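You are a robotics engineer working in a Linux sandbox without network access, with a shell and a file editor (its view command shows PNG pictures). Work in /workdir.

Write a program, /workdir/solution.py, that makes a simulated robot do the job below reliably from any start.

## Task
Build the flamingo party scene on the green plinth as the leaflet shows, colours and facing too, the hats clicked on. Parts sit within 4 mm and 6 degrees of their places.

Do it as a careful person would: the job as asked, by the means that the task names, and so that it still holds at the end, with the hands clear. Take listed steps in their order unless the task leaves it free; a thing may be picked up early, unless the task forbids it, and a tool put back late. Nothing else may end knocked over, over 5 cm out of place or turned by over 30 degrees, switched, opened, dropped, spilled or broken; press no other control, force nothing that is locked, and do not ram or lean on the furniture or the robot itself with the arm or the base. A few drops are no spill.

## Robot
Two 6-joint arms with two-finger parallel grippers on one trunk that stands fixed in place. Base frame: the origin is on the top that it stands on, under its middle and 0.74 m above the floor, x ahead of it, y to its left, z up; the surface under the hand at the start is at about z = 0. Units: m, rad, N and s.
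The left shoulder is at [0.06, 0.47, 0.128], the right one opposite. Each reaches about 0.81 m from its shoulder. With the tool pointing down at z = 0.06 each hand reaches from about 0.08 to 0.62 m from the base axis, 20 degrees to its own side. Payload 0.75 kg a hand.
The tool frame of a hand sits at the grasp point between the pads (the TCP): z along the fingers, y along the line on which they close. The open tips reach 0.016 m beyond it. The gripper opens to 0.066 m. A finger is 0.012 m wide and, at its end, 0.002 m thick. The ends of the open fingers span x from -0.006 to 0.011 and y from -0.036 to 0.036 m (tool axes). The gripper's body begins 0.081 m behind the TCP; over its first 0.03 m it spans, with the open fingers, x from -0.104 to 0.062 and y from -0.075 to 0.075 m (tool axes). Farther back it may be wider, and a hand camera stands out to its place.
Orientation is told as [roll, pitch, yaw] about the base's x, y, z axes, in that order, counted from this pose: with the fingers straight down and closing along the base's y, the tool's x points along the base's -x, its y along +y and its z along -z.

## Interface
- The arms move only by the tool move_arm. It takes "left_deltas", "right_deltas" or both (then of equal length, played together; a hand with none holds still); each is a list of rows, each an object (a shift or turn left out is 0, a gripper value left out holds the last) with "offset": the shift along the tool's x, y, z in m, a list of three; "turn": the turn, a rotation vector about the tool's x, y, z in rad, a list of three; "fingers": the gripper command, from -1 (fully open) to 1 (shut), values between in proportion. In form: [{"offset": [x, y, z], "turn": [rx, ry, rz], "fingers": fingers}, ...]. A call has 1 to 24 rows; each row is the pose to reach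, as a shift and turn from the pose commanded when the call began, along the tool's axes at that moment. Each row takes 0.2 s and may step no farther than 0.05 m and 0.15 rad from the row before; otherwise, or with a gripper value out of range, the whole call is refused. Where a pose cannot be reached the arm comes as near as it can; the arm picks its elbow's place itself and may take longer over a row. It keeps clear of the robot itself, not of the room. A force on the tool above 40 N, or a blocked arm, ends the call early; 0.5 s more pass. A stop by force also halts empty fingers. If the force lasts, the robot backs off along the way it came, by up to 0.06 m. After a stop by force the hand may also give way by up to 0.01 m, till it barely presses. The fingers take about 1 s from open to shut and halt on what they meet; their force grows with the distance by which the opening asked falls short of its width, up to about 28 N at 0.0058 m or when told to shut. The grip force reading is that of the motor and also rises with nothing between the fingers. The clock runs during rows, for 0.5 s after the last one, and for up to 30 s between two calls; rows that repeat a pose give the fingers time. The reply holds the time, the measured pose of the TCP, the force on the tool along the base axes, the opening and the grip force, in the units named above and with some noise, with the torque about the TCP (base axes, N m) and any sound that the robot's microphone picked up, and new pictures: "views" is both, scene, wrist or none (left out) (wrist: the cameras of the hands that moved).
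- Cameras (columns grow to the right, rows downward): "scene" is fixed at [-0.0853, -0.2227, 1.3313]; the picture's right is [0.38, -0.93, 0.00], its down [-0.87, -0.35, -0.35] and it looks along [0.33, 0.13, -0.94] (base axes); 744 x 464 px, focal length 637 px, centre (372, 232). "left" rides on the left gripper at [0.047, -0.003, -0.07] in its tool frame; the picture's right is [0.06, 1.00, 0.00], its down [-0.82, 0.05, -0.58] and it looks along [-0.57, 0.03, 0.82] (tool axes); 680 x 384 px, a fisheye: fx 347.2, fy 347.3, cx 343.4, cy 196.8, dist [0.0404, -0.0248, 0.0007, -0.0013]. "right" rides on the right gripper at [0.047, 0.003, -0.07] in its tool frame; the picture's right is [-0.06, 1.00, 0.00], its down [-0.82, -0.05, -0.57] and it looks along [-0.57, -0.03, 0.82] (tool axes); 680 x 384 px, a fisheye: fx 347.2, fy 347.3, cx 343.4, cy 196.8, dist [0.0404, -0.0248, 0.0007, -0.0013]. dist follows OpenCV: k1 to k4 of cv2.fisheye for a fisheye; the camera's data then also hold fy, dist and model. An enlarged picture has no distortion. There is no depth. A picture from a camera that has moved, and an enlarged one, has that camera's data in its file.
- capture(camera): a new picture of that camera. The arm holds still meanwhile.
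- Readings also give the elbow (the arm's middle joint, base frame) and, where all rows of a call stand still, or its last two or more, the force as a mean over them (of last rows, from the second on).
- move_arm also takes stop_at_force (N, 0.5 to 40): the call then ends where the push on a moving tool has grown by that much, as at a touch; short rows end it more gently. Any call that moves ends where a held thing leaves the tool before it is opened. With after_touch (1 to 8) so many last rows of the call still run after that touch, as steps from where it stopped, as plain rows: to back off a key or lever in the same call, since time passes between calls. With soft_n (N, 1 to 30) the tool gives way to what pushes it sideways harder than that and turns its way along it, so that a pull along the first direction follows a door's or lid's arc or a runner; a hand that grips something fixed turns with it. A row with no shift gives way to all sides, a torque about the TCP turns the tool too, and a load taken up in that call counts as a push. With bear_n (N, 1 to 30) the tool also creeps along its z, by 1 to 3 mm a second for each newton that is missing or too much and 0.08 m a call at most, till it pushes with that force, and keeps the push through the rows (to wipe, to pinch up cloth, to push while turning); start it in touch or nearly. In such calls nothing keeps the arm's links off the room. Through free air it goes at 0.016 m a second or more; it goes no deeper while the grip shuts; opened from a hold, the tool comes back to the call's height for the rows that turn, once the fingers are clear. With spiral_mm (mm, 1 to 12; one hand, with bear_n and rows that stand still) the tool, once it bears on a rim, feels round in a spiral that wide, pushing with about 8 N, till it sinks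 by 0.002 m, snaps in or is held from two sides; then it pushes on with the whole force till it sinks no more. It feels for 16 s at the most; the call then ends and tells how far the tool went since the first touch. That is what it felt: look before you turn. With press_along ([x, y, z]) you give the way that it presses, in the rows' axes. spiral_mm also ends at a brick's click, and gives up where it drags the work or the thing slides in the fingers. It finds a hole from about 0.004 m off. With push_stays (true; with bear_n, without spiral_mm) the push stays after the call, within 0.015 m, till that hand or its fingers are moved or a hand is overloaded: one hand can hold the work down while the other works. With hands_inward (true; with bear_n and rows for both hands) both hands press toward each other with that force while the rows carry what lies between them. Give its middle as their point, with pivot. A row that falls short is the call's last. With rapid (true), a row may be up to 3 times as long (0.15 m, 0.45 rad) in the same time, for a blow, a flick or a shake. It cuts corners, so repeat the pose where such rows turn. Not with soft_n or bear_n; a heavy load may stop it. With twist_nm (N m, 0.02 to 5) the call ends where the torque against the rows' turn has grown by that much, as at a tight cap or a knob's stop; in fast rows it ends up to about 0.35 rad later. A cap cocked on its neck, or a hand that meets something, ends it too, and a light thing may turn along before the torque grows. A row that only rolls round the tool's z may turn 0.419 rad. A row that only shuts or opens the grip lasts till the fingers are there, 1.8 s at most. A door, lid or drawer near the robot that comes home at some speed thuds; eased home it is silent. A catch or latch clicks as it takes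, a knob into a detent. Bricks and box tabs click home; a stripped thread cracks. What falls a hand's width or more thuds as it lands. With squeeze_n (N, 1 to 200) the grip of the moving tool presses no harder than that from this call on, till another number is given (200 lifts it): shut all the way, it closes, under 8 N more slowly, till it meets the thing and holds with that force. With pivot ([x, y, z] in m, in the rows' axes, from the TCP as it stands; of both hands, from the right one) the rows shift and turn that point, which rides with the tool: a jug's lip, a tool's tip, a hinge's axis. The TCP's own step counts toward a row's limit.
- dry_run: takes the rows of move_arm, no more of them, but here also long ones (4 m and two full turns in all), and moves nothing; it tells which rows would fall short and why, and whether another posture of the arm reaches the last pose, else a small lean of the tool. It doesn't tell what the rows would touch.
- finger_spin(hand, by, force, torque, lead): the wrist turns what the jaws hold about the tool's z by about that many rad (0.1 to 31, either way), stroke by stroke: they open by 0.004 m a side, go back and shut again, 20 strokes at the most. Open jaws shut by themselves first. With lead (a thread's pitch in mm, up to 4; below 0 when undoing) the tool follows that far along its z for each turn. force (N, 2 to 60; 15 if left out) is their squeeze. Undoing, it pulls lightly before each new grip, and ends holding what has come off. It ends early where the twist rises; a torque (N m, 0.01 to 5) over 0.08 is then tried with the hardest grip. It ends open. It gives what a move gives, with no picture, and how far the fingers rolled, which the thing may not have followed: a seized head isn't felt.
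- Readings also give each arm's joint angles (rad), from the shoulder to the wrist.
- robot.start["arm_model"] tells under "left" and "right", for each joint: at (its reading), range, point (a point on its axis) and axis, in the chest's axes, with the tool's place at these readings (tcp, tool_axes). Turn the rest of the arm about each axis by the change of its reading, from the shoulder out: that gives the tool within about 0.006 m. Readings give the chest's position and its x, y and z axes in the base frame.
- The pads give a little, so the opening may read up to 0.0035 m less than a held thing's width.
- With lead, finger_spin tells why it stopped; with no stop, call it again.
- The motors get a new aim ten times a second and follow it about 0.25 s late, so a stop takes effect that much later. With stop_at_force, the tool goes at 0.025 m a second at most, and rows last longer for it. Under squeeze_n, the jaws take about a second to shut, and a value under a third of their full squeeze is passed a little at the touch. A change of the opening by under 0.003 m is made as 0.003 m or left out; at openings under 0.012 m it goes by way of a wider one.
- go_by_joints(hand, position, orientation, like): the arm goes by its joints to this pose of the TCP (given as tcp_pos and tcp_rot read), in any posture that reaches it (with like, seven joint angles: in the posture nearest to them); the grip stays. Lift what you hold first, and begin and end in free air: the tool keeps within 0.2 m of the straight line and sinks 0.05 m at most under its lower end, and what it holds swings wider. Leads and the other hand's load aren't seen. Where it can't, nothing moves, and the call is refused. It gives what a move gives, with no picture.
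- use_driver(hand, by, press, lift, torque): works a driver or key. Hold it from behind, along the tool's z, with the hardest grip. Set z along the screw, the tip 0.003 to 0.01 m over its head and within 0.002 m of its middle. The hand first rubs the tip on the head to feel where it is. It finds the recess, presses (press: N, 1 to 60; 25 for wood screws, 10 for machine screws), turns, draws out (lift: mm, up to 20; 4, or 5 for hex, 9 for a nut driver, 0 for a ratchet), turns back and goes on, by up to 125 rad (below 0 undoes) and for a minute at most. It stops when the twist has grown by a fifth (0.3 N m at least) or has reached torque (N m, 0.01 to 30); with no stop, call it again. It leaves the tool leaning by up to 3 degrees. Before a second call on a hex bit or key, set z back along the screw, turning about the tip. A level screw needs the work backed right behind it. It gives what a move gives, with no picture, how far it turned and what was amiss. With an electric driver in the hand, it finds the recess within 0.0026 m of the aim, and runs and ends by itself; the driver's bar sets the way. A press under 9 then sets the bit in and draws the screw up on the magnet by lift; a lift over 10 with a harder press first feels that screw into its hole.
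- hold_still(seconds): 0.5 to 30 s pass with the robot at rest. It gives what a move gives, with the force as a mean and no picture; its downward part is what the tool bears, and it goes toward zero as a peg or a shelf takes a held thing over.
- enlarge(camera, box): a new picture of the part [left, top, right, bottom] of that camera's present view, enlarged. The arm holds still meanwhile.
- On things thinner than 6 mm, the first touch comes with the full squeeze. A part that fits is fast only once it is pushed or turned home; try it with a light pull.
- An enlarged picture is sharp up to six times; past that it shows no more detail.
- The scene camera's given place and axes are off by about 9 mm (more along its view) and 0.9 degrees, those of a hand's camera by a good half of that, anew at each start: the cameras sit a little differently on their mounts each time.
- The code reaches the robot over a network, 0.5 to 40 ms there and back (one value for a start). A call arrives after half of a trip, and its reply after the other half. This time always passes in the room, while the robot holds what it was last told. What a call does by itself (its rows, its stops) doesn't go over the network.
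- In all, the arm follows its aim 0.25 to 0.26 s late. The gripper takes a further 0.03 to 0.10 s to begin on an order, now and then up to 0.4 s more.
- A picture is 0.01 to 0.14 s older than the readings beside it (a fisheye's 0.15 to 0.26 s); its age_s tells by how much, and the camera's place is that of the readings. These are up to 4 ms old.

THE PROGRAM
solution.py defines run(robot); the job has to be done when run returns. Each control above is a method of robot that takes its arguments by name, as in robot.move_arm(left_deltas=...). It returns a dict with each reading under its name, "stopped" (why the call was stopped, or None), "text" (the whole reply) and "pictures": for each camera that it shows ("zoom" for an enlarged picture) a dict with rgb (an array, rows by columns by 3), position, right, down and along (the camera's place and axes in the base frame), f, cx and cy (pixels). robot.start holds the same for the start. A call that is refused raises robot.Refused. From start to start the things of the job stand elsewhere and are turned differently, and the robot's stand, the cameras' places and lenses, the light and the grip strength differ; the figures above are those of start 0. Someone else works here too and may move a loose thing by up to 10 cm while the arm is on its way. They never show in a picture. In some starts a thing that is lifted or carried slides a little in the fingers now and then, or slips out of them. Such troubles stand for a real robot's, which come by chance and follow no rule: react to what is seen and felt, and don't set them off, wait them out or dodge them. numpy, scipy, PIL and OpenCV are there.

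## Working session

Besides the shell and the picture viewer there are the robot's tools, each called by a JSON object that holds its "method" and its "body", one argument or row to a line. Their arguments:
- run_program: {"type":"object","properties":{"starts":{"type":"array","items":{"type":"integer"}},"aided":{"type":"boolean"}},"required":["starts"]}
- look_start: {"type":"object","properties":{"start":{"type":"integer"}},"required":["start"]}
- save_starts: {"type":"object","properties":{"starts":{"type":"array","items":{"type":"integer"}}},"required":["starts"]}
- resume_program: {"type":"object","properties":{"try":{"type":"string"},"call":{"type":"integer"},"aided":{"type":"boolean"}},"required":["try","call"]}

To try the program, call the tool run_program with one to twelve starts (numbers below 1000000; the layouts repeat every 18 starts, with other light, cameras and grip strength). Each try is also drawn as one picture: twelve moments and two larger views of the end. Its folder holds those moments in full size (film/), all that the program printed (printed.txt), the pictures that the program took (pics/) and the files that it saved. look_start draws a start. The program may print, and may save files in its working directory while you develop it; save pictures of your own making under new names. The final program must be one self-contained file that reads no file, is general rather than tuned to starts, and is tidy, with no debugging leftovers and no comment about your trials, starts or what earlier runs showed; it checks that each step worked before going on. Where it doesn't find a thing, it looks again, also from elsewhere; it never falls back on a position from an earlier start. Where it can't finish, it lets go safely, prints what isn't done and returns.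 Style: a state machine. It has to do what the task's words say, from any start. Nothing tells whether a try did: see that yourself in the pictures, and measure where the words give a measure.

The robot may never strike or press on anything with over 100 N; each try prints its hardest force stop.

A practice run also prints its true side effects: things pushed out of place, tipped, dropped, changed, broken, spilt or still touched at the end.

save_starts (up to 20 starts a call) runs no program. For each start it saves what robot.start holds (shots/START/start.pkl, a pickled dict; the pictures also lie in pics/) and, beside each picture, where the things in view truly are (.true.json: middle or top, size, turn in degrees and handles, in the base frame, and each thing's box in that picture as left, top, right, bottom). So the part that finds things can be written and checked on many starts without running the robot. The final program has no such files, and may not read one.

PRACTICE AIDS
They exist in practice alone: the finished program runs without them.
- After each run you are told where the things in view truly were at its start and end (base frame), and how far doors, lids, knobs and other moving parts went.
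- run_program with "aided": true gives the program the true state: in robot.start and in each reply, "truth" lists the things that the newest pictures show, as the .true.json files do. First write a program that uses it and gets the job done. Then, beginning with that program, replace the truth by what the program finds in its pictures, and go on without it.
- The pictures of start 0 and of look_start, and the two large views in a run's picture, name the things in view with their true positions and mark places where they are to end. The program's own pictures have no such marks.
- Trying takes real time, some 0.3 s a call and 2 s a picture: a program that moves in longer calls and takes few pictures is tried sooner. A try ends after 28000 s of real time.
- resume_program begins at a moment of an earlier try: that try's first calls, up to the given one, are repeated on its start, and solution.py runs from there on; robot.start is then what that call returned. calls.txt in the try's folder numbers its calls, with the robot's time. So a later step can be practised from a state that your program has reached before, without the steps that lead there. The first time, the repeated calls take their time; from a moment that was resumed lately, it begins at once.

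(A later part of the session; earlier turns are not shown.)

```bash
cd /workdir && cat src/a_*.py src/b_*.py src/c_*.py src/d_*.py
```

```text
import copy
import functools
import itertools
from dataclasses import dataclass

import cv2
import numpy as np
from scipy import ndimage
from scipy.linalg import block_diag
from scipy.optimize import least_squares
from scipy.sparse.csgraph import dijkstra
from scipy.spatial.transform import Rotation

MM = 1e-3
DEG = np.pi / 180
X, Y, Z = np.eye(3)
inv = np.linalg.inv
norm = np.linalg.norm


class Setback(Exception):
    """A step did not work out; the message says why."""


# ---------------------------------------------------------------- geometry
# A pose is a 4x4 matrix. Most helpers also take stacks of poses or points.

def pose(position=(0, 0, 0), axes=np.eye(3)):
    position, axes = np.asarray(position, float), np.asarray(axes, float)
    T = np.zeros(np.broadcast_shapes(position.shape[:-1], axes.shape[:-2]) + (4, 4))
    T[..., :3, :3], T[..., :3, 3], T[..., 3, 3] = axes, position, 1
    return T


def turn(axis, angle):
    """The pose turned by angle about axis 0, 1 or 2."""
    T = pose(np.zeros(np.shape(angle) + (3,)))
    i, j = (axis + 1) % 3, (axis + 2) % 3
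    T[..., i, i] = T[..., j, j] = np.cos(angle)
    T[..., j, i], T[..., i, j] = np.sin(angle), -np.sin(angle)
    return T


def from_twist(twist):
    """The pose given by a shift and a rotation vector."""
    return pose(twist[..., :3], Rotation.from_rotvec(twist[..., 3:]).as_matrix())


def to_twist(T):
    return np.concatenate([T[..., :3, 3], Rotation.from_matrix(T[..., :3, :3]).as_rotvec()], -1)


def apply(T, points):
    return np.atleast_2d(points) @ np.swapaxes(T[..., :3, :3], -1, -2) + T[..., None, :3, 3]


def shifted(T, shift):
    return pose(shift) @ T


def unit(v):
    return v / (norm(v, axis=-1, keepdims=True) + 1e-12)


def frame(z, x_hint=X):
    """Axes with the given z, and with x as near to the hint as can be."""
    z = unit(np.asarray(z, float))
    y = unit(np.cross(z, np.asarray(x_hint) + [1e-7, 2e-7, 3e-7]))
    return np.stack([np.cross(y, z), y, z], -1)


def heading(azimuth, elevation=0.0):
    azimuth, elevation = np.broadcast_arrays(azimuth, elevation)
    return np.stack([np.cos(elevation) * np.cos(azimuth),
                     np.cos(elevation) * np.sin(azimuth), np.sin(elevation)], -1)


def off_line(points, a, b):
    """How far the points are from the straight stretch between a and b."""
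    along = np.sum((points - a) * (b - a), -1, keepdims=True) / np.sum((b - a) ** 2, -1, keepdims=True)
    return norm(points - a - along.clip(0, 1) * (b - a), axis=-1)


def combinations(*choices):
    """Every combination of the choices, as one flat array for each of them."""
    return [a.ravel() for a in np.meshgrid(*choices, indexing="ij")]


# An obstacle is a rounded box, kept as one row: centre, axes, half sizes, radius.

def box(T, half, radius=0.0):
    return np.r_[T[:3, 3], T[:3, :3].ravel(), half, radius][None]


def capsule(a, b, radius):
    a, b = np.asarray(a, float), np.asarray(b, float)
    return box(pose((a + b) / 2, frame(b - a + 1e-6 * Z)), (0, 0, norm(b - a) / 2), radius)


def moved(T, boxes):
    axes = T[:3, :3] @ boxes[:, 3:12].reshape(-1, 3, 3)
    return np.c_[apply(T, boxes[:, :3]), axes.reshape(-1, 9), boxes[:, 12:]]


def near(boxes, points, margin):
    """The obstacles that may come within the margin of the points."""
    extent = (np.abs(boxes[:, 3:12].reshape(-1, 3, 3)) @ boxes[:, 12:15, None])[..., 0] + boxes[:, 15:] + margin
    return boxes[((boxes[:, :3] + extent > points.min(0)) & (boxes[:, :3] - extent < points.max(0))).all(1)]


def gaps(boxes, centres, radii=0.0, horizon=0.03):
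    """Free distance around each ball, up to the horizon; below 0 inside an obstacle."""
    flat = centres.reshape(-1, 3).astype("f4")
    radii = np.broadcast_to(radii, centres.shape[:-1]).ravel().astype("f4")
    free = np.full(len(flat), horizon, "f4")
    reach = radii + horizon
    for row in near(boxes, flat, reach.max()).astype("f4") if len(flat) else ():
        local = np.abs(row[3:12].reshape(3, 3).T @ (flat - row[:3]).T) - row[12:15, None]
        depth = local.max(0)
        close = np.flatnonzero(depth < reach + row[15])
        if len(close):
            distance = norm(np.maximum(local[:, close], 0), axis=0) + np.minimum(depth[close], 0)
            free[close] = np.minimum(free[close], distance - row[15] - radii[close])
    return free.reshape(centres.shape[:-1])


def hidden(boxes, eyes, points):
    """Whether an obstacle stands between each eye and its point."""
    eyes, points = np.broadcast_arrays(eyes, points)
    start, end = eyes.reshape(-1, 3), points.reshape(-1, 3)
    blocked = np.zeros(len(start), bool)
    if len(start):
        boxes = near(boxes, np.r_[start, end], 0.0)
        axes, outer = boxes[:, 3:12].reshape(-1, 3, 3), (boxes[:, 12:15] + boxes[:, 15:])[:, None]
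        a, d = (start - boxes[:, None, :3]) @ axes, (end - start) @ axes + 1e-12
        middle, spread = -a / d, outer / np.abs(d)
        enter, leave = (middle - spread).max(2).clip(0), (middle + spread).min(2).clip(None, 1)
        b, r = np.nonzero(enter < leave)
        t = np.linspace(enter[b, r], leave[b, r], 7)[1:-1, :, None]
        outside = norm(np.maximum(np.abs(a[b, r] + t * d[b, r]) - boxes[b, 12:15], 0), axis=-1)
        blocked[r[outside.min(0) <= boxes[b, 15]]] = True
    return blocked.reshape(points.shape[:-1])


# -------------------------------------------------------------- kinematics
# Joints: waist, shoulder, elbow, forearm roll, wrist pitch, wrist roll.

SHOULDERS = {"left": np.array([0.06, 0.47, 0.128]), "right": np.array([0.06, -0.47, 0.128])}
UPPER_ARM, UPPER_BEND = np.hypot(0.3, 0.05955), np.arctan2(0.05955, 0.3)
FOREARM, HAND = 0.3, 0.1997
JOINTS_LOW = np.array([-2.9, -1.7, 0.45, -2.95, 0.25, -2.95])
JOINTS_HIGH = np.array([2.9, 1.16, 3.0, 2.95, 2.13, 2.95])
SHOULDER = np.eye(6)[1]
FINGERS_DOWN = np.diag([-1.0, 1.0, -1.0])
OPEN = 0.066


def forward(side, q):
    """Elbow point, wrist point and tool pose for the joint angles."""
    q = np.moveaxis(np.asarray(q), -1, 0)
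    waist = pose(SHOULDERS[side]) @ turn(2, q[0])
    elbow = waist @ turn(1, q[1] + UPPER_BEND) @ pose(UPPER_ARM * Z)
    wrist = elbow @ turn(1, q[2] - UPPER_BEND) @ pose(FOREARM * Z)
    tool = wrist @ turn(2, q[3]) @ turn(1, q[4]) @ turn(2, q[5]) @ pose(HAND * Z)
    return elbow[..., :3, 3], wrist[..., :3, 3], tool


def inverse(side, T):
    """Joint angles for the tool pose; out of reach, the elbow comes out beyond its limits."""
    w = T[..., :3, 3] - HAND * T[..., :3, 2] - SHOULDERS[side]
    waist = np.arctan2(w[..., 1], w[..., 0])
    cosine = (np.sum(w * w, -1) - UPPER_ARM ** 2 - FOREARM ** 2) / (2 * UPPER_ARM * FOREARM)
    bend = np.arccos(np.clip(cosine, -1, 1))
    lean = (np.arctan2(np.hypot(w[..., 0], w[..., 1]), w[..., 2])
            - np.arctan2(FOREARM * np.sin(bend), UPPER_ARM + FOREARM * np.cos(bend)))
    M = turn(1, -lean - bend) @ turn(2, -waist) @ T
    return np.stack([waist, lean - UPPER_BEND, bend + UPPER_BEND,
                     np.arctan2(M[..., 1, 2], M[..., 0, 2]), np.arccos(np.clip(M[..., 2, 2], -1, 1)),
                     np.arctan2(M[..., 2, 1], -M[..., 2, 0])], -1)


def joint_room(q):
    """How far the nearest joint limit is."""
    return np.minimum(q - JOINTS_LOW, JOINTS_HIGH - q).min(-1)


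def friction_lag(side, q, way):
    """How far a joint's aim lies beyond it after a move forward (way 1) or back (-1); 0 gives the middle."""
    _, wrist, tool = forward(side, q)
    reach = norm((0.6 * wrist + 0.4 * tool[..., :3, 3] - SHOULDERS[side])[..., :2], axis=-1)
    forth = (np.array([3.0, 6.0, 1.2, 4.5, 3.0, 4.5]) - np.multiply.outer(reach, 21 * SHOULDER)) / 1000
    back = -(np.array([3.0, 1.3, 13.5, 3.2, 4.2, 4.2]) + np.multiply.outer(reach, 86 * SHOULDER)) / 1000
    return (forth + back) / 2 + way * (forth - back) / 2


def rates(function, q):
    """How the function's values change with each joint."""
    values = function(q + 1e-6 * np.eye(7, 6, -1))
    return (values[1:] - values[0]).T / 1e-6


def read_joints(reply, side):
    """The joint angles, sharpened by the TCP's position, which is read more finely."""
    q = np.delete(reply[side + "_joint angles"], 2) * ([-1, 1, 1, -1, 1, -1] if side == "left" else 1)
    miss = reply[side + "_tcp_pos"] - forward(side, q)[2][:3, 3]
    return q + np.linalg.pinv(rates(lambda angles: forward(side, angles)[2][:, :3, 3], q), 0.02) @ miss


# One finger, slice by slice: distance behind the TCP, its two edges along x, thickness (mm).
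FINGER = np.array([[-16, -2.5, 8.5, 2], [0, -12, 12, 8], [22, -26, 17, 16], [33, -34, 25, 20],
                   [46, -34, 25, 25], [78, -34, 24, 25]]) * MM
# The rest of the hand as boxes in the tool frame: centre, half sizes, rounding (mm).
HAND_BODY = np.array([[-7, 0, -92, 29, 76, 14, 0], [47, 0, -81, 8, 8, 8, 8],
                      [-84, 0, -117, 24, 20, 16, 8], [-35, 0, -125, 30, 20, 15, 0],
                      [0, 0, -170, 0, 0, 40, 42]]) * MM


def finger_slice(behind):
    return [np.interp(behind, FINGER[:, 0], FINGER[:, k]) for k in (1, 2, 3)]


@functools.cache
def hand_balls(opening):
    """Balls (x, y, z, radius) in the tool frame that stand for the hand, with more to spare farther back."""
    balls = []
    for behind in np.array([-15, -12, -8, -3, 3, 10, 18, 27, 38, 52, 68]) * MM:
        low, high, thickness = finger_slice(behind)
        r = thickness / 2 + 0.025 * (behind + 0.015)
        for x, sign in itertools.product(np.linspace(low + thickness / 2, high - thickness / 2, 3), (-1, 1)):
            balls.append((x, sign * (opening / 2 + r), -behind, r))
    body = [(x, y, -91, 21) for x in (-22, 10) for y in np.linspace(-62, 62, 7)]
    body += [(47, 0, -81, 23)] + [(x, y, z, 23) for x, z in ((-98, -110), (-72, -126), (-76, -112)) for y in (-14, 14)]
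    body += [(-45, 0, -120, 32), (0, 0, -135, 46), (0, 0, -170, 48), (0, 0, -205, 48)]
    return np.r_[balls, np.array(body) * MM]


def finger_boxes(opening):
    """The fingers as obstacles, in the tool frame."""
    boxes, ends = [], np.array([-16, -8, 0, 10, 22, 46, 78]) * MM
    for (a, b), sign in itertools.product(zip(ends, ends[1:]), (-1, 1)):
        low, high, thickness = finger_slice(0.3 * a + 0.7 * b)
        centre = ((low + high) / 2, sign * (opening + thickness) / 2, -(a + b) / 2)
        boxes.append(box(pose(centre), ((high - low) / 2, thickness / 2, (b - a) / 2)))
    return np.vstack(boxes)


def hand_boxes(opening):
    return np.vstack([finger_boxes(opening)] + [box(pose(row[:3]), row[3:6], row[6]) for row in HAND_BODY])


# ----------------------------------------------------------------- cameras

def camera_pose(picture):
    u, _, v = np.linalg.svd(np.c_[picture["right"], picture["down"], picture["along"]])
    return pose(picture["position"], u @ v)


def to_pixels(lens, points):
    """Pixels of points given in the camera's own frame."""
    if "dist" not in lens:
        return lens["f"] * points[..., :2] / np.maximum(points[..., 2:], 1e-3) + [lens["cx"], lens["cy"]]
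    r = norm(points[..., :2], axis=-1) + 1e-12
    angle = np.arctan2(r, points[..., 2])
    bent = angle * np.polyval([*lens["dist"][::-1], 1], np.minimum(angle, 1.3) ** 2)
    return (bent / r)[..., None] * points[..., :2] * [lens["f"], lens["fy"]] + [lens["cx"], lens["cy"]]


def to_rays(lens, pixels):
    """Directions in the camera's own frame that the pixels look along."""
    d = (np.asarray(pixels, float) - [lens["cx"], lens["cy"]]) / [lens["f"], lens.get("fy", lens["f"])]
    if "dist" in lens:
        angle = bent = norm(d, axis=-1) + 1e-12
        for _ in range(5):
            angle = bent / np.polyval([*lens["dist"][::-1], 1], angle ** 2)
        d = d * (np.tan(angle) / bent)[..., None]
    return unit(np.concatenate([d, np.ones(d.shape[:-1] + (1,))], -1))


# Paints: range of hue (degrees), range of saturation, range of brightness.
PAINTS = {"yellow": (39, 68, 0.48, 1, 55, 999), "orange": (5, 35, 0.5, 1, 55, 999),
          "pink": (312, 365, 0.3, 1, 55, 999), "purple": (248, 305, 0.27, 1, 40, 999),
          "teal": (150, 197, 0.36, 1, 35, 999), "blue": (200, 242, 0.4, 1, 45, 999),
          "green": (76, 138, 0.2, 1, 45, 999), "wood": (18, 48, 0.22, 0.5, 65, 999),
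          "beige": (10, 52, 0.095, 0.3, 85, 999), "white": (5, 365, 0, 0.24, 105, 999),
          "dark": (5, 365, 0, 0.3, 0, 100)}


def paint_table():
    """For each colour a number with one bit for each of the paints that it may be."""
    colours = np.stack(combinations(*[np.arange(1.5, 256, 4)] * 3), -1).astype("f4")
    hue, saturation, brightness = cv2.cvtColor(colours[:, None], cv2.COLOR_RGB2HSV)[:, 0].T
    hue = np.where(hue < 5, hue + 360, hue)
    bits = np.zeros(len(hue), "u2")
    for i, (h0, h1, s0, s1, b0, b1) in enumerate(PAINTS.values()):
        bits[(hue >= h0) & (hue <= h1) & (saturation >= s0) & (saturation <= s1)
             & (brightness >= b0) & (brightness <= b1)] |= 1 << i
    return bits.reshape(64, 64, 64)


PAINT_TABLE = paint_table()


def paints_of(rgb):
    return PAINT_TABLE[tuple(np.moveaxis(rgb.astype("u1") // 4, -1, 0))]


def bit(paint):
    return 1 << list(PAINTS).index(paint)


def is_paint(rgb, paint):
    return paints_of(rgb) & bit(paint) > 0


def white_balance(pictures):
    """Gains for red, green and blue that turn the bright, nearly grey things in the pictures grey."""
    rgb = np.reshape([picture[::4, ::4] for picture in pictures], (-1, 3)).astype("f4")
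    brightest = rgb.max(1)
    rgb = rgb[(brightest > np.percentile(brightest, 70)) & (rgb.min(1) > 0.74 * brightest) & (brightest < 254)]
    return np.array([205, 204, 200]) / np.median(rgb, 0) if len(rgb) > 500 else np.ones(3)


class View:
    """A picture from a hand's camera. Its pose follows that arm's latest calibration."""

    def __init__(self, arm, picture):
        self.arm, self.lens = arm, picture
        self.size = np.array(np.shape(picture["rgb"])[1::-1])
        self.reading = inverse(arm.side, camera_pose(picture) @ inv(arm.given_mount))
        self.robot_boxes, self.other_tool = arm.other.boxes(), arm.other.tool
        if arm.opening < OPEN - 3 * MM:
            self.robot_boxes = np.r_[self.robot_boxes, moved(arm.tool, finger_boxes(arm.opening))]
        self.play = 1 * MM      # how far things may lie from where this view shows them
        self.place()
        self.develop()

    def place(self):
        self.T = self.arm.tool_at(self.reading + self.arm.offsets) @ self.arm.mount

    def develop(self):
        self.rgb = np.clip(self.lens["rgb"] * self.arm.gains.astype("f4"), 0, 255).astype("u1")
        self.paints = paints_of(cv2.blur(self.rgb, (3, 3)) if self.lens["f"] > 600 else self.rgb)

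    def carried(self, tool):
        """This view, moved along with the other hand to that tool pose."""
        view = copy.copy(self)
        view.T = tool @ inv(self.other_tool) @ self.T
        return view

    @property
    def eye(self):
        return self.T[:3, 3]

    def project(self, points, T=None):
        T = self.T if T is None else T
        return to_pixels(self.lens, (points - T[:3, 3]) @ T[:3, :3])

    def rays(self, pixels):
        return to_rays(self.lens, pixels) @ self.T[:3, :3].T

    def at_height(self, pixels, z):
        rays = self.rays(pixels)
        return self.eye + rays * (z - self.eye[2]) / np.minimum(rays[..., 2:], -1e-3)

    def pixel_size(self, points):
        return norm(points - self.eye, axis=-1) / self.lens["f"]

    def inside(self, pixels, border=2):
        return ((pixels > border) & (pixels < self.size - 1 - border)).all(-1)

    def covers(self, points, T=None):
        """Whether the points are in the picture and not behind the hand's own open fingers."""
        T = self.T if T is None else T
        return self.inside(self.project(points, T)) & self.arm.in_sight((points - T[:3, 3]) @ T[:3, :3])

    def sees(self, points, obstacles):
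        return self.covers(points) & ~hidden(np.r_[obstacles, self.robot_boxes], self.eye, points)

    def lookup(self, points, image):
        """The image's values where the points show."""
        pixels = np.round(self.project(points)).astype(int).clip(0, self.size - 1)
        return image[pixels[..., 1], pixels[..., 0]]

    def sample(self, pixels):
        flat = pixels.reshape(-1, 2).astype("f4")
        rows = np.pad(flat, ((0, -len(flat) % 256 or 256), (0, 0))).reshape(-1, 256, 2)
        values = cv2.remap(self.rgb, rows, None, cv2.INTER_LINEAR, borderMode=cv2.BORDER_REPLICATE)
        return values.reshape(-1, 3)[:len(flat)].reshape(pixels.shape[:-1] + (3,)).astype("f4")


# -------------------------------------------------------------------- arms

class Arm:
    """One arm. Its joint angles q are the true ones: the readings plus calibrated offsets."""

    def __init__(self, robot, side):
        self.robot, self.side, self.other = robot, side, None
        self.lens = robot.start["pictures"][side]
        self.given_mount = inv(forward(side, read_joints(robot.start, side))[2]) @ camera_pose(self.lens)
        self.mount, self.offsets, self.base = self.given_mount, np.zeros(6), np.eye(4)
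        self.blind = np.zeros(self.lens["rgb"].shape[:2], "u1")
        self.gains = white_balance([self.lens["rgb"]])
        self.aim = None     # the commanded joint angles, while they are known
        self.read(robot.start)

    @property
    def q(self):
        return self.reading + self.offsets

    @property
    def tool(self):
        return self.tool_at(self.q)

    def tool_at(self, q):
        return self.base @ forward(self.side, q)[2]

    def joints_for(self, T):
        return inverse(self.side, inv(self.base) @ T)

    def read(self, reply):
        self.reading = read_joints(reply, self.side)
        self.opening = reply[self.side + "_grip_width"]
        self.reply = reply

    def call(self, control, **arguments):
        try:
            reply = getattr(self.robot, control)(**arguments)
        except self.robot.Refused as refusal:
            raise Setback(f"{control} was refused: {refusal}") from refusal
        self.read(reply)
        self.other.read(reply)
        return reply

    def anchor(self):
        """Rows count from the commanded pose; this call makes that pose a known one."""
        aim = self.reading + friction_lag(self.side, self.reading, 0)
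        T = forward(self.side, aim)[2]
        angles = Rotation.from_matrix(T[:3, :3] @ FINGERS_DOWN).as_euler("xyz")
        self.call("go_by_joints", hand=self.side, position=T[:3, 3].tolist(), orientation=angles.tolist(),
                  like=list(self.reply[self.side + "_joint angles"]))
        self.aim = aim

    def aim_for(self, q, way):
        return q - self.offsets + friction_lag(self.side, q, way)

    def steps(self, a, b, pace=1.0):
        """Aims from a to b, as far apart as rows may be."""
        for n in itertools.count(1):
            aims = np.linspace(a, b, n + 1)
            T = forward(self.side, aims)[2]
            shift, spin = norm(to_twist(inv(T[:-1]) @ T[1:]).reshape(-1, 2, 3), axis=2).max(0)
            if shift < 0.048 * pace and spin < 0.145 * pace:
                return list(aims[1:])

    def move(self, twists, **options):
        """One call of rows, given as twists from the commanded pose."""
        rows = [{"offset": t[:3].tolist(), "turn": t[3:].tolist()} for t in twists]
        return self.call("move_arm", **{self.side + "_deltas": rows}, **options)

    def send(self, aims, **options):
        """Plays the aims as rows. If the arm is stopped on the way, the commanded poses are lost."""
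        while len(aims):
            twists = to_twist(inv(forward(self.side, self.aim)[2]) @ forward(self.side, aims[:24])[2])
            count = np.argmax(np.r_[norm(twists[:, 3:], axis=1) > 2.4, True])
            self.aim = None
            reply = self.move(twists[:count], **options)
            if reply["stopped"] or "out of reach" in reply["text"]:
                self.other.aim = None
                raise Setback(f"the {self.side} arm was stopped: {reply['stopped'] or 'out of reach'}")
            self.aim, aims = aims[count - 1], aims[count:]

    def follow(self, *legs, pace=1.0, hold=1):
        """Moves through legs of joint angles, pausing after each so as not to cut the corner."""
        if self.aim is None:
            self.anchor()
        aims, start = [self.aim], self.q
        for leg in map(np.atleast_2d, legs):
            for q in leg:
                aims += self.steps(aims[-1], self.aim_for(q, np.clip((q - start) / 0.005, -1, 1)), pace)
            aims, start = aims + aims[-1:], leg[-1]
        self.send(aims[1:-1] + aims[-1:] * hold)

    def grip(self, opening):
        """Opens the fingers so wide; 0 shuts them with all their force."""
        row = {"fingers": float(np.clip(1 - 2 * opening / OPEN, -1, 1))}
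        self.call("move_arm", **{self.side + "_deltas": [row] * 2})

    def in_sight(self, points):
        """Whether points, given in the camera's frame, show beside the open fingers."""
        size = np.array(self.blind.shape[::-1])
        pixels = np.round(to_pixels(self.lens, points)).astype(int)
        within = pixels.clip(0, size - 1)
        return (pixels == within).all(-1) & (self.blind[within[..., 1], within[..., 0]] == 0)

    def look(self):
        return View(self, self.robot.capture(camera=self.side)["pictures"][self.side])

    def zoom(self, points):
        """An enlarged picture that holds the points."""
        pixels = to_pixels(self.lens, apply(inv(self.tool @ self.mount), points))
        size = np.array(self.lens["rgb"].shape[1::-1])
        half = np.clip(np.ptp(pixels, axis=0).max() / 2, 57, size[1] / 2)
        middle = np.clip((pixels.min(0) + pixels.max(0)) / 2, half, size - half)
        frame_box = [int(v) for v in np.r_[middle - half, middle + half]]
        return View(self, self.robot.enlarge(camera=self.side, box=frame_box)["pictures"]["zoom"])

    def sighting(self, target, azimuth, elevation, distance, roll=0.0, above=0.25):
        """Joint angles from which the camera sees the target, so far above the picture's middle."""
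        eye = pose(target - heading(azimuth, -elevation) * np.asarray(distance)[..., None])
        level = pose(axes=np.c_[Y, Z, X])
        camera = eye @ turn(2, azimuth) @ turn(1, elevation) @ level @ turn(2, roll) @ turn(0, -above)
        return self.joints_for(camera @ inv(self.mount))

    def boxes(self, q=None):
        """This arm as obstacles."""
        elbow, wrist, tool = forward(self.side, self.q if q is None else q)
        shoulder = SHOULDERS[self.side]
        return np.vstack([capsule(shoulder * [1, 1, 0], shoulder, 0.07), capsule(shoulder, elbow, 0.06),
                          capsule(elbow, wrist, 0.045), moved(self.base @ tool, hand_boxes(self.opening))])
```

```bash
cd /workdir && cat src/e_*.py src/f_*.py
```

```text
# --------------------------------------------- the plinth, and calibration on it
# Plinth frame: middle of its top, x to its back, y to the left as seen from its front.

PLINTH_HALF = np.array([62, 126]) * MM
PLINTH_TOP = 26 * MM
SLOTS = np.array([[-46, 62, 2.4, 15.5], [-46, -62, 2.4, 15.5], [-18, 0, 2.4, 15.5], [12, 36, 2.4, 15.5],
                  [12, -34, 2.4, 15.5], [46, 0, 2.4, 50.5], [-46, 17, 8.75, 8.75], [-46, -17, 8.75, 8.75]]) * MM
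HOLES = np.array([[-26, 110], [-2, 82], [-2, -82], [-26, -110], [22, 112], [44, 85], [44, -85], [22, -112]]) * MM
HOLE_RADIUS = 2.9 * MM
# The corners at the open fingers' ends that a hand's own camera sees, in the tool frame.
FINGER_CORNERS = np.array([[7.8, -33.3, 16], [-2, -33.3, 16], [7.8, 33.3, 16], [-2, 33.3, 16]]) * MM


def plinth_rims():
    """Points on the rims of the plinth's top, with the directions that lead onto the top."""
    points, onto = [], []
    for x, y, *half in np.r_[SLOTS, [[0, 0, *PLINTH_HALF]]]:
        outer = half[0] == PLINTH_HALF[0]
        for k, sign in itertools.product((0, 1), (-1, 1)):
            count = 20 // (k + 1) if outer else int(np.clip(half[1 - k] / (2 * MM), 2, 16))
            across, along = np.eye(3)[k] * sign, np.eye(3)[1 - k]
            for t in np.linspace(-1, 1, count + 2)[1:-1]:
                points.append([x, y, 0] + across * half[k] + along * t * half[1 - k])
                onto.append(-across if outer else across)
    for (x, y), outward in itertools.product(HOLES, heading(np.arange(12) * 30 * DEG)):
        points.append([x, y, 0] + HOLE_RADIUS * outward)
        onto.append(outward)
    return np.array(points), np.array(onto)


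RIMS, ONTO_TOP = plinth_rims()


def scan_lines(view, pixels, normals, reach):
    """The colours along each pixel's normal, at half-pixel steps."""
    steps = np.arange(-reach - 3, reach + 3.1, 0.5)
    along = normals[:, None, ::-1] * [1, -1]
    line = pixels[:, None] + steps[:, None] * normals[:, None]
    return steps, sum(view.sample(line + k * along) for k in (-0.7, 0, 0.7)) / 3


def strongest(steps, strength, score):
    """Where along each line the score peaks, to a fraction of a step, and that step's index."""
    i = np.argmax(score[:, 6:-6], 1) + 6
    a, b, c = (strength[np.arange(len(i)), i + k] for k in (-1, 0, 1))
    return steps[i] + 0.5 * np.clip(0.5 * (a - c) / np.minimum(a - 2 * b + c, -1e-9), -1, 1), i, (b >= a) & (b >= c)


def image_normals(view, points, tangents, outward, T=None):
    pixels = view.project(points, T)
    normals = unit((view.project(points + 1e-4 * tangents, T) - pixels)[:, ::-1] * [1, -1])
    side = np.sum((view.project(points + 1e-4 * outward, T) - pixels) * normals, 1)
    return pixels, normals * np.where(side < 0, -1, 1)[:, None]


def find_rims(view, T, reach, usable):
    """The rims as seen by a camera at about T in the plinth frame."""
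    points, onto = RIMS[usable], ONTO_TOP[usable]
    pixels, normals = image_normals(view, points, np.cross(onto, Z), onto, T)
    steps, colours = scan_lines(view, pixels, normals, reach)
    rise = 2 * ndimage.gaussian_filter1d(colours[..., 1], 1.5, axis=1, order=1)
    green = is_paint(colours, "green")
    shift, i, peaked = strongest(steps, rise, rise * np.roll(green, -4, 1))
    n = np.arange(len(i))
    good = peaked & (rise[n, i] > 4) & green[n, i + 4] & view.inside(pixels, reach + 3)
    return points[good], (pixels + shift[:, None] * normals)[good], normals[good]


def robust_fit(residuals, size, scale, prior=None, rounds=4):
    """Small parameters that null the residuals; also their information and the residuals left."""
    x = np.zeros(size)
    prior = prior or (lambda v: v)
    for _ in range(rounds):
        r, p = residuals(x), prior(x)
        J = np.stack([residuals(x + d) - r for d in 1e-6 * np.eye(size)], 1) / 1e-6
        P = np.stack([prior(x + d) - p for d in 1e-6 * np.eye(size)], 1) / 1e-6
        weighted = J.T / (scale ** 2 + r ** 2)
        information = weighted @ J + P.T @ P
        x = x - np.linalg.solve(information, weighted @ r + P.T @ p)
    return x, information, residuals(x)


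def fit_camera(view, T, reaches, usable, slack):
    """Refines the camera's pose T in the plinth frame; slack is how far off that may be."""
    guess = T
    for reach in reaches:
        points, pixels, normals = find_rims(view, T, reach, usable)
        x, information, left = robust_fit(
            lambda v: np.sum((view.project(points, T @ from_twist(v)) - pixels) * normals, 1), 6, reach / 5,
            lambda v: to_twist(inv(guess) @ T @ from_twist(v)) / slack)
        T = T @ from_twist(x)
    return T, information, int(np.sum(np.abs(left) < 0.35 * reach))


def top_map(view, T, half=(0.13, 0.19)):
    """The view redrawn in the plane z = 0 as seen from T, one pixel to a millimetre."""
    x, y = np.meshgrid(*(np.arange(-h, h, MM) for h in half), indexing="ij")
    pixels = view.project(np.dstack([x, y, 0 * x]), T)
    return view.sample(pixels) * view.inside(pixels, 0)[..., None]


def match_openings(view, T):
    """Pairs the dark spots in the green with the plinth's openings: a score and a better T."""
    rgb = top_map(view, T)
    green = is_paint(rgb, "green")
    if green.sum() < 8000:
        return 0, T
    green &= rgb[..., 1] > 0.75 * np.median(rgb[green, 1])
    contours, tree = cv2.findContours(green.astype("u1"), cv2.RETR_CCOMP, cv2.CHAIN_APPROX_NONE)
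    spots = np.array([c[:, 0, ::-1].mean(0) - np.array(green.shape) / 2 for c, links in zip(contours, tree[0])
                      if links[3] >= 0 and cv2.contourArea(c) > 15]).reshape(-1, 2)[:40] * MM
    if len(spots) < 6:
        return 0, T
    model = np.r_[SLOTS[:, :2], HOLES]
    turned = model @ turn(2, np.arange(-0.14, 0.15, 0.02))[:, :2, :2]
    offsets = spots[:, None] - turned[:, None]
    best, distances = 0, None
    for offset in offsets:
        trials = norm(offset - offset.reshape(-1, 1, 1, 2), axis=-1)
        scores = np.exp(-(trials.min(2) / (5 * MM)) ** 2).sum(1)
        if scores.max() > best:
            best, distances = scores.max(), trials[scores.argmax()]
    paired = distances.min(1) < 9 * MM
    points = np.pad(model[distances.argmin(1)[paired]], ((0, 0), (0, 1)))
    pixels = view.project(np.pad(spots[paired], ((0, 0), (0, 1))), T)
    x = robust_fit(lambda v: (view.project(points, T @ from_twist(v)) - pixels).ravel(), 6, 2.0,
                   lambda v: v / 0.04, rounds=8)[0]
    return best, T @ from_twist(x)


def rough_plinth(views):
    """The plinth's pose from the green patches of its size; its front shows in its openings."""
    found = []
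    for view in views:
        green = (view.paints & bit("green") > 0).astype("u1")
        contours = cv2.findContours(green, cv2.RETR_EXTERNAL, cv2.CHAIN_APPROX_NONE)[0]
        for contour in sorted(contours, key=len)[-3:]:
            outline = view.at_height(contour[:, 0], PLINTH_TOP)[:, :2].astype("f4")
            middle, size, angle = cv2.minAreaRect(outline)
            misfit = norm(np.sort(size) - 2 * PLINTH_HALF)
            found.append((misfit, middle, (angle + 90 * (size[0] > size[1])) * DEG, view))
    found = [f for f in sorted(found, key=lambda f: f[0])[:3] if f[0] < 0.05]
    if not found:
        raise Setback("the green plinth was not seen")
    guesses = [pose((*middle, PLINTH_TOP)) @ turn(2, angle + flip)
               for _, middle, angle, _ in found for flip in (0, np.pi)]
    return max(guesses, key=lambda P: sum(match_openings(f[3], inv(P) @ f[3].T)[0] for f in found))


def find_fingers(arm, views):
    """The fingers are what stays dark in all of a hand's views. Gives FINGER_CORNERS' pixels."""
    brightest = np.max([view.rgb[..., 0] for view in views if view.arm is arm], 0).astype("f4")
    arm.blind = cv2.dilate((brightest < np.percentile(brightest, [10, 85]).mean()).astype("u1"), np.ones((5, 5)))
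    large = cv2.resize(brightest, None, fx=4, fy=4, interpolation=cv2.INTER_CUBIC)
    expected = to_pixels(arm.lens, apply(inv(arm.mount), FINGER_CORNERS)).reshape(2, 2, 2)
    corners = []
    for (u, v), inward in zip((4 * expected.mean(1)).astype(int), (1, -1)):
        patch = large[v - 240:v + 240, u - 280:u + 280]
        labels = ndimage.label(patch < np.percentile(patch, [3, 60]).mean())[0]
        spots = np.argwhere(labels == np.bincount(labels[labels > 0]).argmax())[:, ::-1] + [u - 280, v - 240]
        for direction in ((0.7 * inward, -0.7), (inward, 0.07)):
            corners.append((spots[np.argsort(spots @ direction)[-6:]].mean(0) + 0.5) / 4 - 0.5)
    return np.array(corners)


def calibrate(arms, views):
    """Finds the arms' joint offsets, camera mounts and bases, and the plinth's pose, from the views."""
    for arm in arms:
        arm.gains = white_balance([view.lens["rgb"] for view in views if view.arm is arm])
    for view in views:
        view.develop()
    first = rough_plinth(views)
    corners = {arm: find_fingers(arm, views) for arm in arms}
    per_arm = np.r_[15, 8, 8, 40, 30, 40, [4] * 3, [6] * 3, 1.5, 1.5, 1, 6, 6, 1]
    spread = np.r_[per_arm, per_arm, 50, 50, 0.3, 0.3, 0.3, 200] / 1000
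    sightings = []

    def adopt(x):
        for arm, own in zip(arms, x[:-6].reshape(2, 3, 6)):
            foot = pose(SHOULDERS[arm.side])
            arm.offsets, arm.mount = own[0], arm.given_mount @ from_twist(own[1])
            arm.base = foot @ from_twist(own[2]) @ inv(foot)
        return first @ from_twist(x[-6:])

    def residuals(x):
        plinth = adopt(x)
        result = [x / spread]
        for arm in arms:
            result.append(2 * (to_pixels(arm.lens, apply(inv(arm.mount), FINGER_CORNERS)) - corners[arm]).ravel())
            own = [s for s in sightings if s[0].arm is arm]
            if own:
                cameras = arm.tool_at([s[0].reading + arm.offsets for s in own]) @ arm.mount
                errors = to_twist(inv(plinth @ [s[1] for s in own]) @ cameras)
                result += [s[2] @ error for s, error in zip(own, errors)]
        return np.concatenate(result)

    x = np.zeros(len(spread))
    for rough in (True, False):
        plinth, sightings = adopt(x), []
        for view in views:
            view.place()
            T = inv(plinth) @ view.T
            score, T = match_openings(view, T) if rough else (np.inf, T)
            if score > 5:
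                T, information, count = fit_camera(view, T, (4, 3, 2), view.covers(RIMS, T), 0.02)
                if count > 100:
                    doubt = inv(information) + np.diag(np.repeat([0.2 * MM, 0.0006], 3) ** 2)
                    sightings.append((view, T, inv(np.linalg.cholesky(doubt))))
        x = least_squares(residuals, x, loss="soft_l1", f_scale=2, x_scale=spread, max_nfev=25).x
    if min(sum(s[0].arm is arm for s in sightings) for arm in arms) < 4:
        raise Setback("the plinth was seen too seldom to calibrate on")
    plinth = adopt(x)
    for view in views:
        view.place()
    return plinth


# ------------------------------------------------------------ the kit's parts
# A part's frame: origin in the middle of its foot, z up along it; flat parts lie in its yz plane.
# Measures are given in mm. The paint "own" stands for the part's colour.

@dataclass
class Piece:
    """A convex solid: its corners, its paint, and the obstacle that it makes."""
    corners: np.ndarray
    paint: str
    box: np.ndarray


def lathed(profile, paint="own", y=0):
    """A piece turned from (height, radius) pairs."""
    height, radius = np.array(profile).T * MM
    rings = heading(np.arange(20) * 18 * DEG) * radius[:, None, None] + height[:, None, None] * Z + y * MM * Y
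    length = np.ptp(height)
    rounding = min(radius.max() if length > 1.5 * radius.max() else 0.6 * radius.max(), length / 2)
    half = np.array([radius.max(), radius.max(), length / 2]) - rounding
    return Piece(rings.reshape(-1, 3), paint, box(pose((0, y * MM, height.min() + length / 2)), half, rounding))


def cut(outline, paint="own", thickness=4):
    """A piece cut from a board along an outline of (y, z) pairs."""
    outline = np.array(outline, "f4")
    corners = np.array([(x, *point) for x in (-thickness / 2, thickness / 2) for point in outline]) * MM
    middle, size, angle = cv2.minAreaRect(outline)
    T = pose(np.r_[0, middle] * MM) @ turn(0, angle * DEG)
    return Piece(corners, paint, box(T, np.r_[thickness, size] / 2 * MM))


def oblong(left, right, bottom, top):
    return [(left, bottom), (right, bottom), (right, top), (left, top)]


def oval(y, z, half_width, half_height):
    return heading(np.arange(24) * 15 * DEG)[:, :2] * (half_width, half_height) + (y, z)


def strip(a, b, width):
    side = unit(np.subtract(b, a)[::-1] * (1, -1)) * width / 2
    return [a + side, b + side, b - side, a - side]


@dataclass
class Shape:
    kind: str
    pieces: list
    heart: tuple    # the middle of its thickest coloured stretch (y, z), and the radius there
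    marks: list     # points that show a paint: position, the way that they face or 0, paint
    holds: list     # where the fingers may close: place (y, z), width, turn about z or None for any, cost
    turns: int      # how many turns about z leave it alike; 0 for all
    play: tuple     # how far off along x and y its foot still enters its seat
    depth: float = 14

    def __post_init__(self):
        self.girth, self.heart = self.heart[2] * MM, np.r_[0, self.heart[:2]] * MM
        self.depth, self.play = self.depth * MM, np.array(self.play) * MM
        self.boxes = np.vstack([piece.box for piece in self.pieces])
        self.corners = np.vstack([piece.corners for piece in self.pieces])
        self.starts = np.cumsum([len(piece.corners) for piece in self.pieces])[:-1]
        self.height = self.corners[:, 2].max()
        self.span = self.corners[self.corners[:, 2] < 0.5 * MM, 1].max()
        self.balls = np.vstack([balls_of(row) for row in self.boxes])
        self.mark_points, self.mark_normals = (np.array([np.broadcast_to(m[k], 3) for m in self.marks]) for k in (0, 1))
        self.mark_points = self.mark_points * MM


def balls_of(row):
    """Balls (x, y, z, radius) that fill a rounded box."""
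    radius = row[15] + row[12:15].min()
    core = row[12:15] - row[12:15].min()
    spacing = max(5 * MM, core.max() / 6)
    points = np.stack(combinations(*(np.linspace(-h, h, 1 + int(np.ceil(2 * h / spacing - 0.2))) * (h > 0.5 * MM)
                                     for h in core)), -1)
    return np.c_[points @ row[3:12].reshape(3, 3).T + row[:3], np.full(len(points), radius)]


def balloon(kind, length):
    neck = length - 28.5
    head = [(2, 2.5), (5.8, 6.4), (11.2, 9.3), (17.1, 10.3), (22.2, 9.6), (26.8, 6.4), (28.3, 2.5)]
    pieces = [lathed([(0, 1.45), (1.6, 2.5), (neck, 2.5)], "wood"), lathed([(neck, 3.4), (neck + 2, 2.4)]),
              lathed([(neck + height, radius) for height, radius in head])]
    marks = [((0, 0, neck + height), 0, "own") for height in (3, 7, 17, 25)]
    marks += [((0, 0, height), 0, "wood") for height in np.linspace(4, neck - 4, 5)]
    holds = [((0, neck + 17), 20.5, None, 0)] + [((0, height), 5, None, 2) for height in (neck - 10, neck - 22, 10)]
    return Shape(kind, pieces, (0, neck + 17, 10), marks, holds, 0, (1.1, 1.1))


def flamingo(scale):
    """The flamingo looks along y. Its last piece is the peg for the hat."""
    def drawn(*points):
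        return (np.array(points) - (0, 14)) * scale + (0, 14)

    body = oval(0, 0, 20, 12.5) @ turn(2, -8 * DEG)[:2, :2] + (-2, 62)
    legs = [[(y, 14), (y + 1, 32), (y, 51)] for y in (-7, 3)]
    neck = [(14, 65), (19.6, 72), (18.8, 79), (12.6, 87), (10.2, 94), (11.3, 102)]
    outlines = [body, oval(14, 103, 6.6, 6.6), [(-29.3, 53), (-17, 54.2), (-21.5, 64.5)]]
    outlines += [strip(a, b, width) for line, width in zip(legs + [neck], (4.1, 4.1, 7)) for a, b in zip(line, line[1:])]
    y, crown = drawn((14.9, 110))[0]
    pieces = [cut(oblong(-15, 15, 0, 16))] + [cut(drawn(*outline)) for outline in outlines]
    pieces += [cut(drawn((19, 99), (29, 94), (29.5, 101), (25.5, 106), (20, 107)), None),
               lathed([(crown - 0.5, 2), (crown + 6.4, 2), (crown + 7.5, 1.3), (crown + 8, 0.3)], "wood", y)]
    spots = drawn((13, 61), (-23, 57), (-2, 52), *neck[1:], *((y, z) for y in (-6.5, 3.5) for z in (25, 38)))
    holds = [(spot, 4, 90, cost) for spot, cost in zip(drawn((-2, 62), (18, 76), (13, 100)), (0, 1.5, 2))]
    return Shape("flamingo", pieces, (*holds[0][0], 8), [((0, *spot), 0, "own") for spot in spots], holds, 1, (0.4, 0.6))


def bunch():
    rounds = [(-16, 25), (-6, 23.5), (6, 23.5), (16, 25), (-8, 35.1), (8, 35.1)]
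    pieces = [cut(oblong(-15, 15, 0, 16))] + [cut(oval(*middle, 8, 8.8)) for middle in rounds]
    marks = [((0, y, z), 0, "own") for y, z in ((-21, 23), (21, 23), (-10, 40), (10, 40), (0, 27), (-8, 18), (8, 18))]
    return Shape("bunch", pieces, (0, 27, 8), marks, [((0, 31), 4, 90, 0), ((0, 23.5), 48, 0, 4)], 1, (0.4, 0.6))


def present():
    corners = [(x * a, y * b, 13.75 + z * c) for x, y, z in itertools.product((-1, 1), repeat=3)
               for a, b, c in np.array([8, 8, 13.75]) - 0.6 * (1 - np.eye(3))]
    pieces = [Piece(np.array(corners) * MM, "own", box(pose(14 * MM * Z), np.array([8, 8, 14]) * MM))]
    marks = [((0, 0, 28), Z, "white"), ((0, 0, 0), -Z, "own")]
    for normal in (X, Y, -X, -Y):
        marks += [(8 * normal + 23 * Z, normal, "white"), (8 * normal + 5 * Z, normal, "own")]
        marks += [(8 * normal + 5 * np.cross(normal, Z) + height * Z, normal, "own") for height in (3, 25)]
    return Shape("present", pieces, (0, 13, 8), marks, [((0, 22), 16, 0, 0), ((0, 22), 16, 90, 0)], 4, (0.75, 0.75))


def hat():
    pieces = [lathed([(0, 8), (9.4, 8)]), lathed([(9.4, 7.5), (14, 5.76)]), lathed([(14, 5.76), (25.5, 1.4)]),
              lathed([(25.3, 1.5), (26.7, 2.85), (29.1, 2.85), (31, 0.7)], "white")]
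    marks = [((0, 0, height), 0, "own") for height in (1, 8, 15, 19, 22)] + [((0, 0, 28), 0, "white")]
    return Shape("hat", pieces, (0, 7, 7), marks, [((0, 5), 16, None, 0)], 0, (1.0, 1.0), 8)


def backdrop():
    pieces = [cut(oblong(-50, 50, 0, 14), "beige"), cut(oblong(-65, 65, 14, 166), "beige")]
    marks = [((0, y, z), 0, "beige") for y in (-61, 0, 61) for z in (19, 100, 162)]
    return Shape("backdrop", pieces, (0, 90, 30), marks, [((y, 140), 4, 90, abs(y) / 20) for y in (-35, 0, 35)], 1, (0.4, 0.5))


@dataclass(eq=False)
class Part:
    colour: str
    shape: Shape
    seat: np.ndarray        # the mouth of its seat, on the plinth or on its bearer
    bearer: "Part" = None
    T: np.ndarray = None    # where it was last seen
    seated: bool = False
    lost_at: np.ndarray = None
    setbacks: int = 0

    def __str__(self):
        return f"{self.colour} {self.shape.kind}"

    @property
    def heart(self):
        return apply(self.T, self.shape.heart)[0]

    def lose(self):
        if self.T is not None:
            self.lost_at, self.T, self.seated = self.heart, None, False

    def paint(self, name):
        return self.colour if name == "own" else name


def kit():
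    """The parts in the leaflet's order."""
    def seat(spot, angle=0):
        return pose((*spot[:2], 0)) @ turn(2, angle * DEG)

    short, tall = balloon("short balloon", 74), balloon("tall balloon", 113)
    flamingos = [Part("pink", flamingo(1), seat(SLOTS[3], 180)), Part("orange", flamingo(0.88), seat(SLOTS[4]))]
    return ([Part(colour, present(), seat(slot)) for colour, slot in zip(("teal", "blue"), SLOTS[6:])]
            + [Part(colour, bunch(), seat(SLOTS[i])) for colour, i in (("pink", 2), ("yellow", 0), ("purple", 1))]
            + [Part(colour, short, seat(HOLES[i]))
               for colour, i in (("pink", 1), ("yellow", 2), ("orange", 0), ("purple", 3))]
            + flamingos
            + [Part(colour, hat(), pose(bearer.shape.corners[-20:].mean(0)), bearer)
               for colour, bearer in zip(("yellow", "teal"), flamingos)]
            + [Part(colour, tall, seat(HOLES[i]))
               for colour, i in (("purple", 5), ("yellow", 4), ("orange", 6), ("pink", 7))]
            + [Part("beige", backdrop(), seat(SLOTS[5]))])
```

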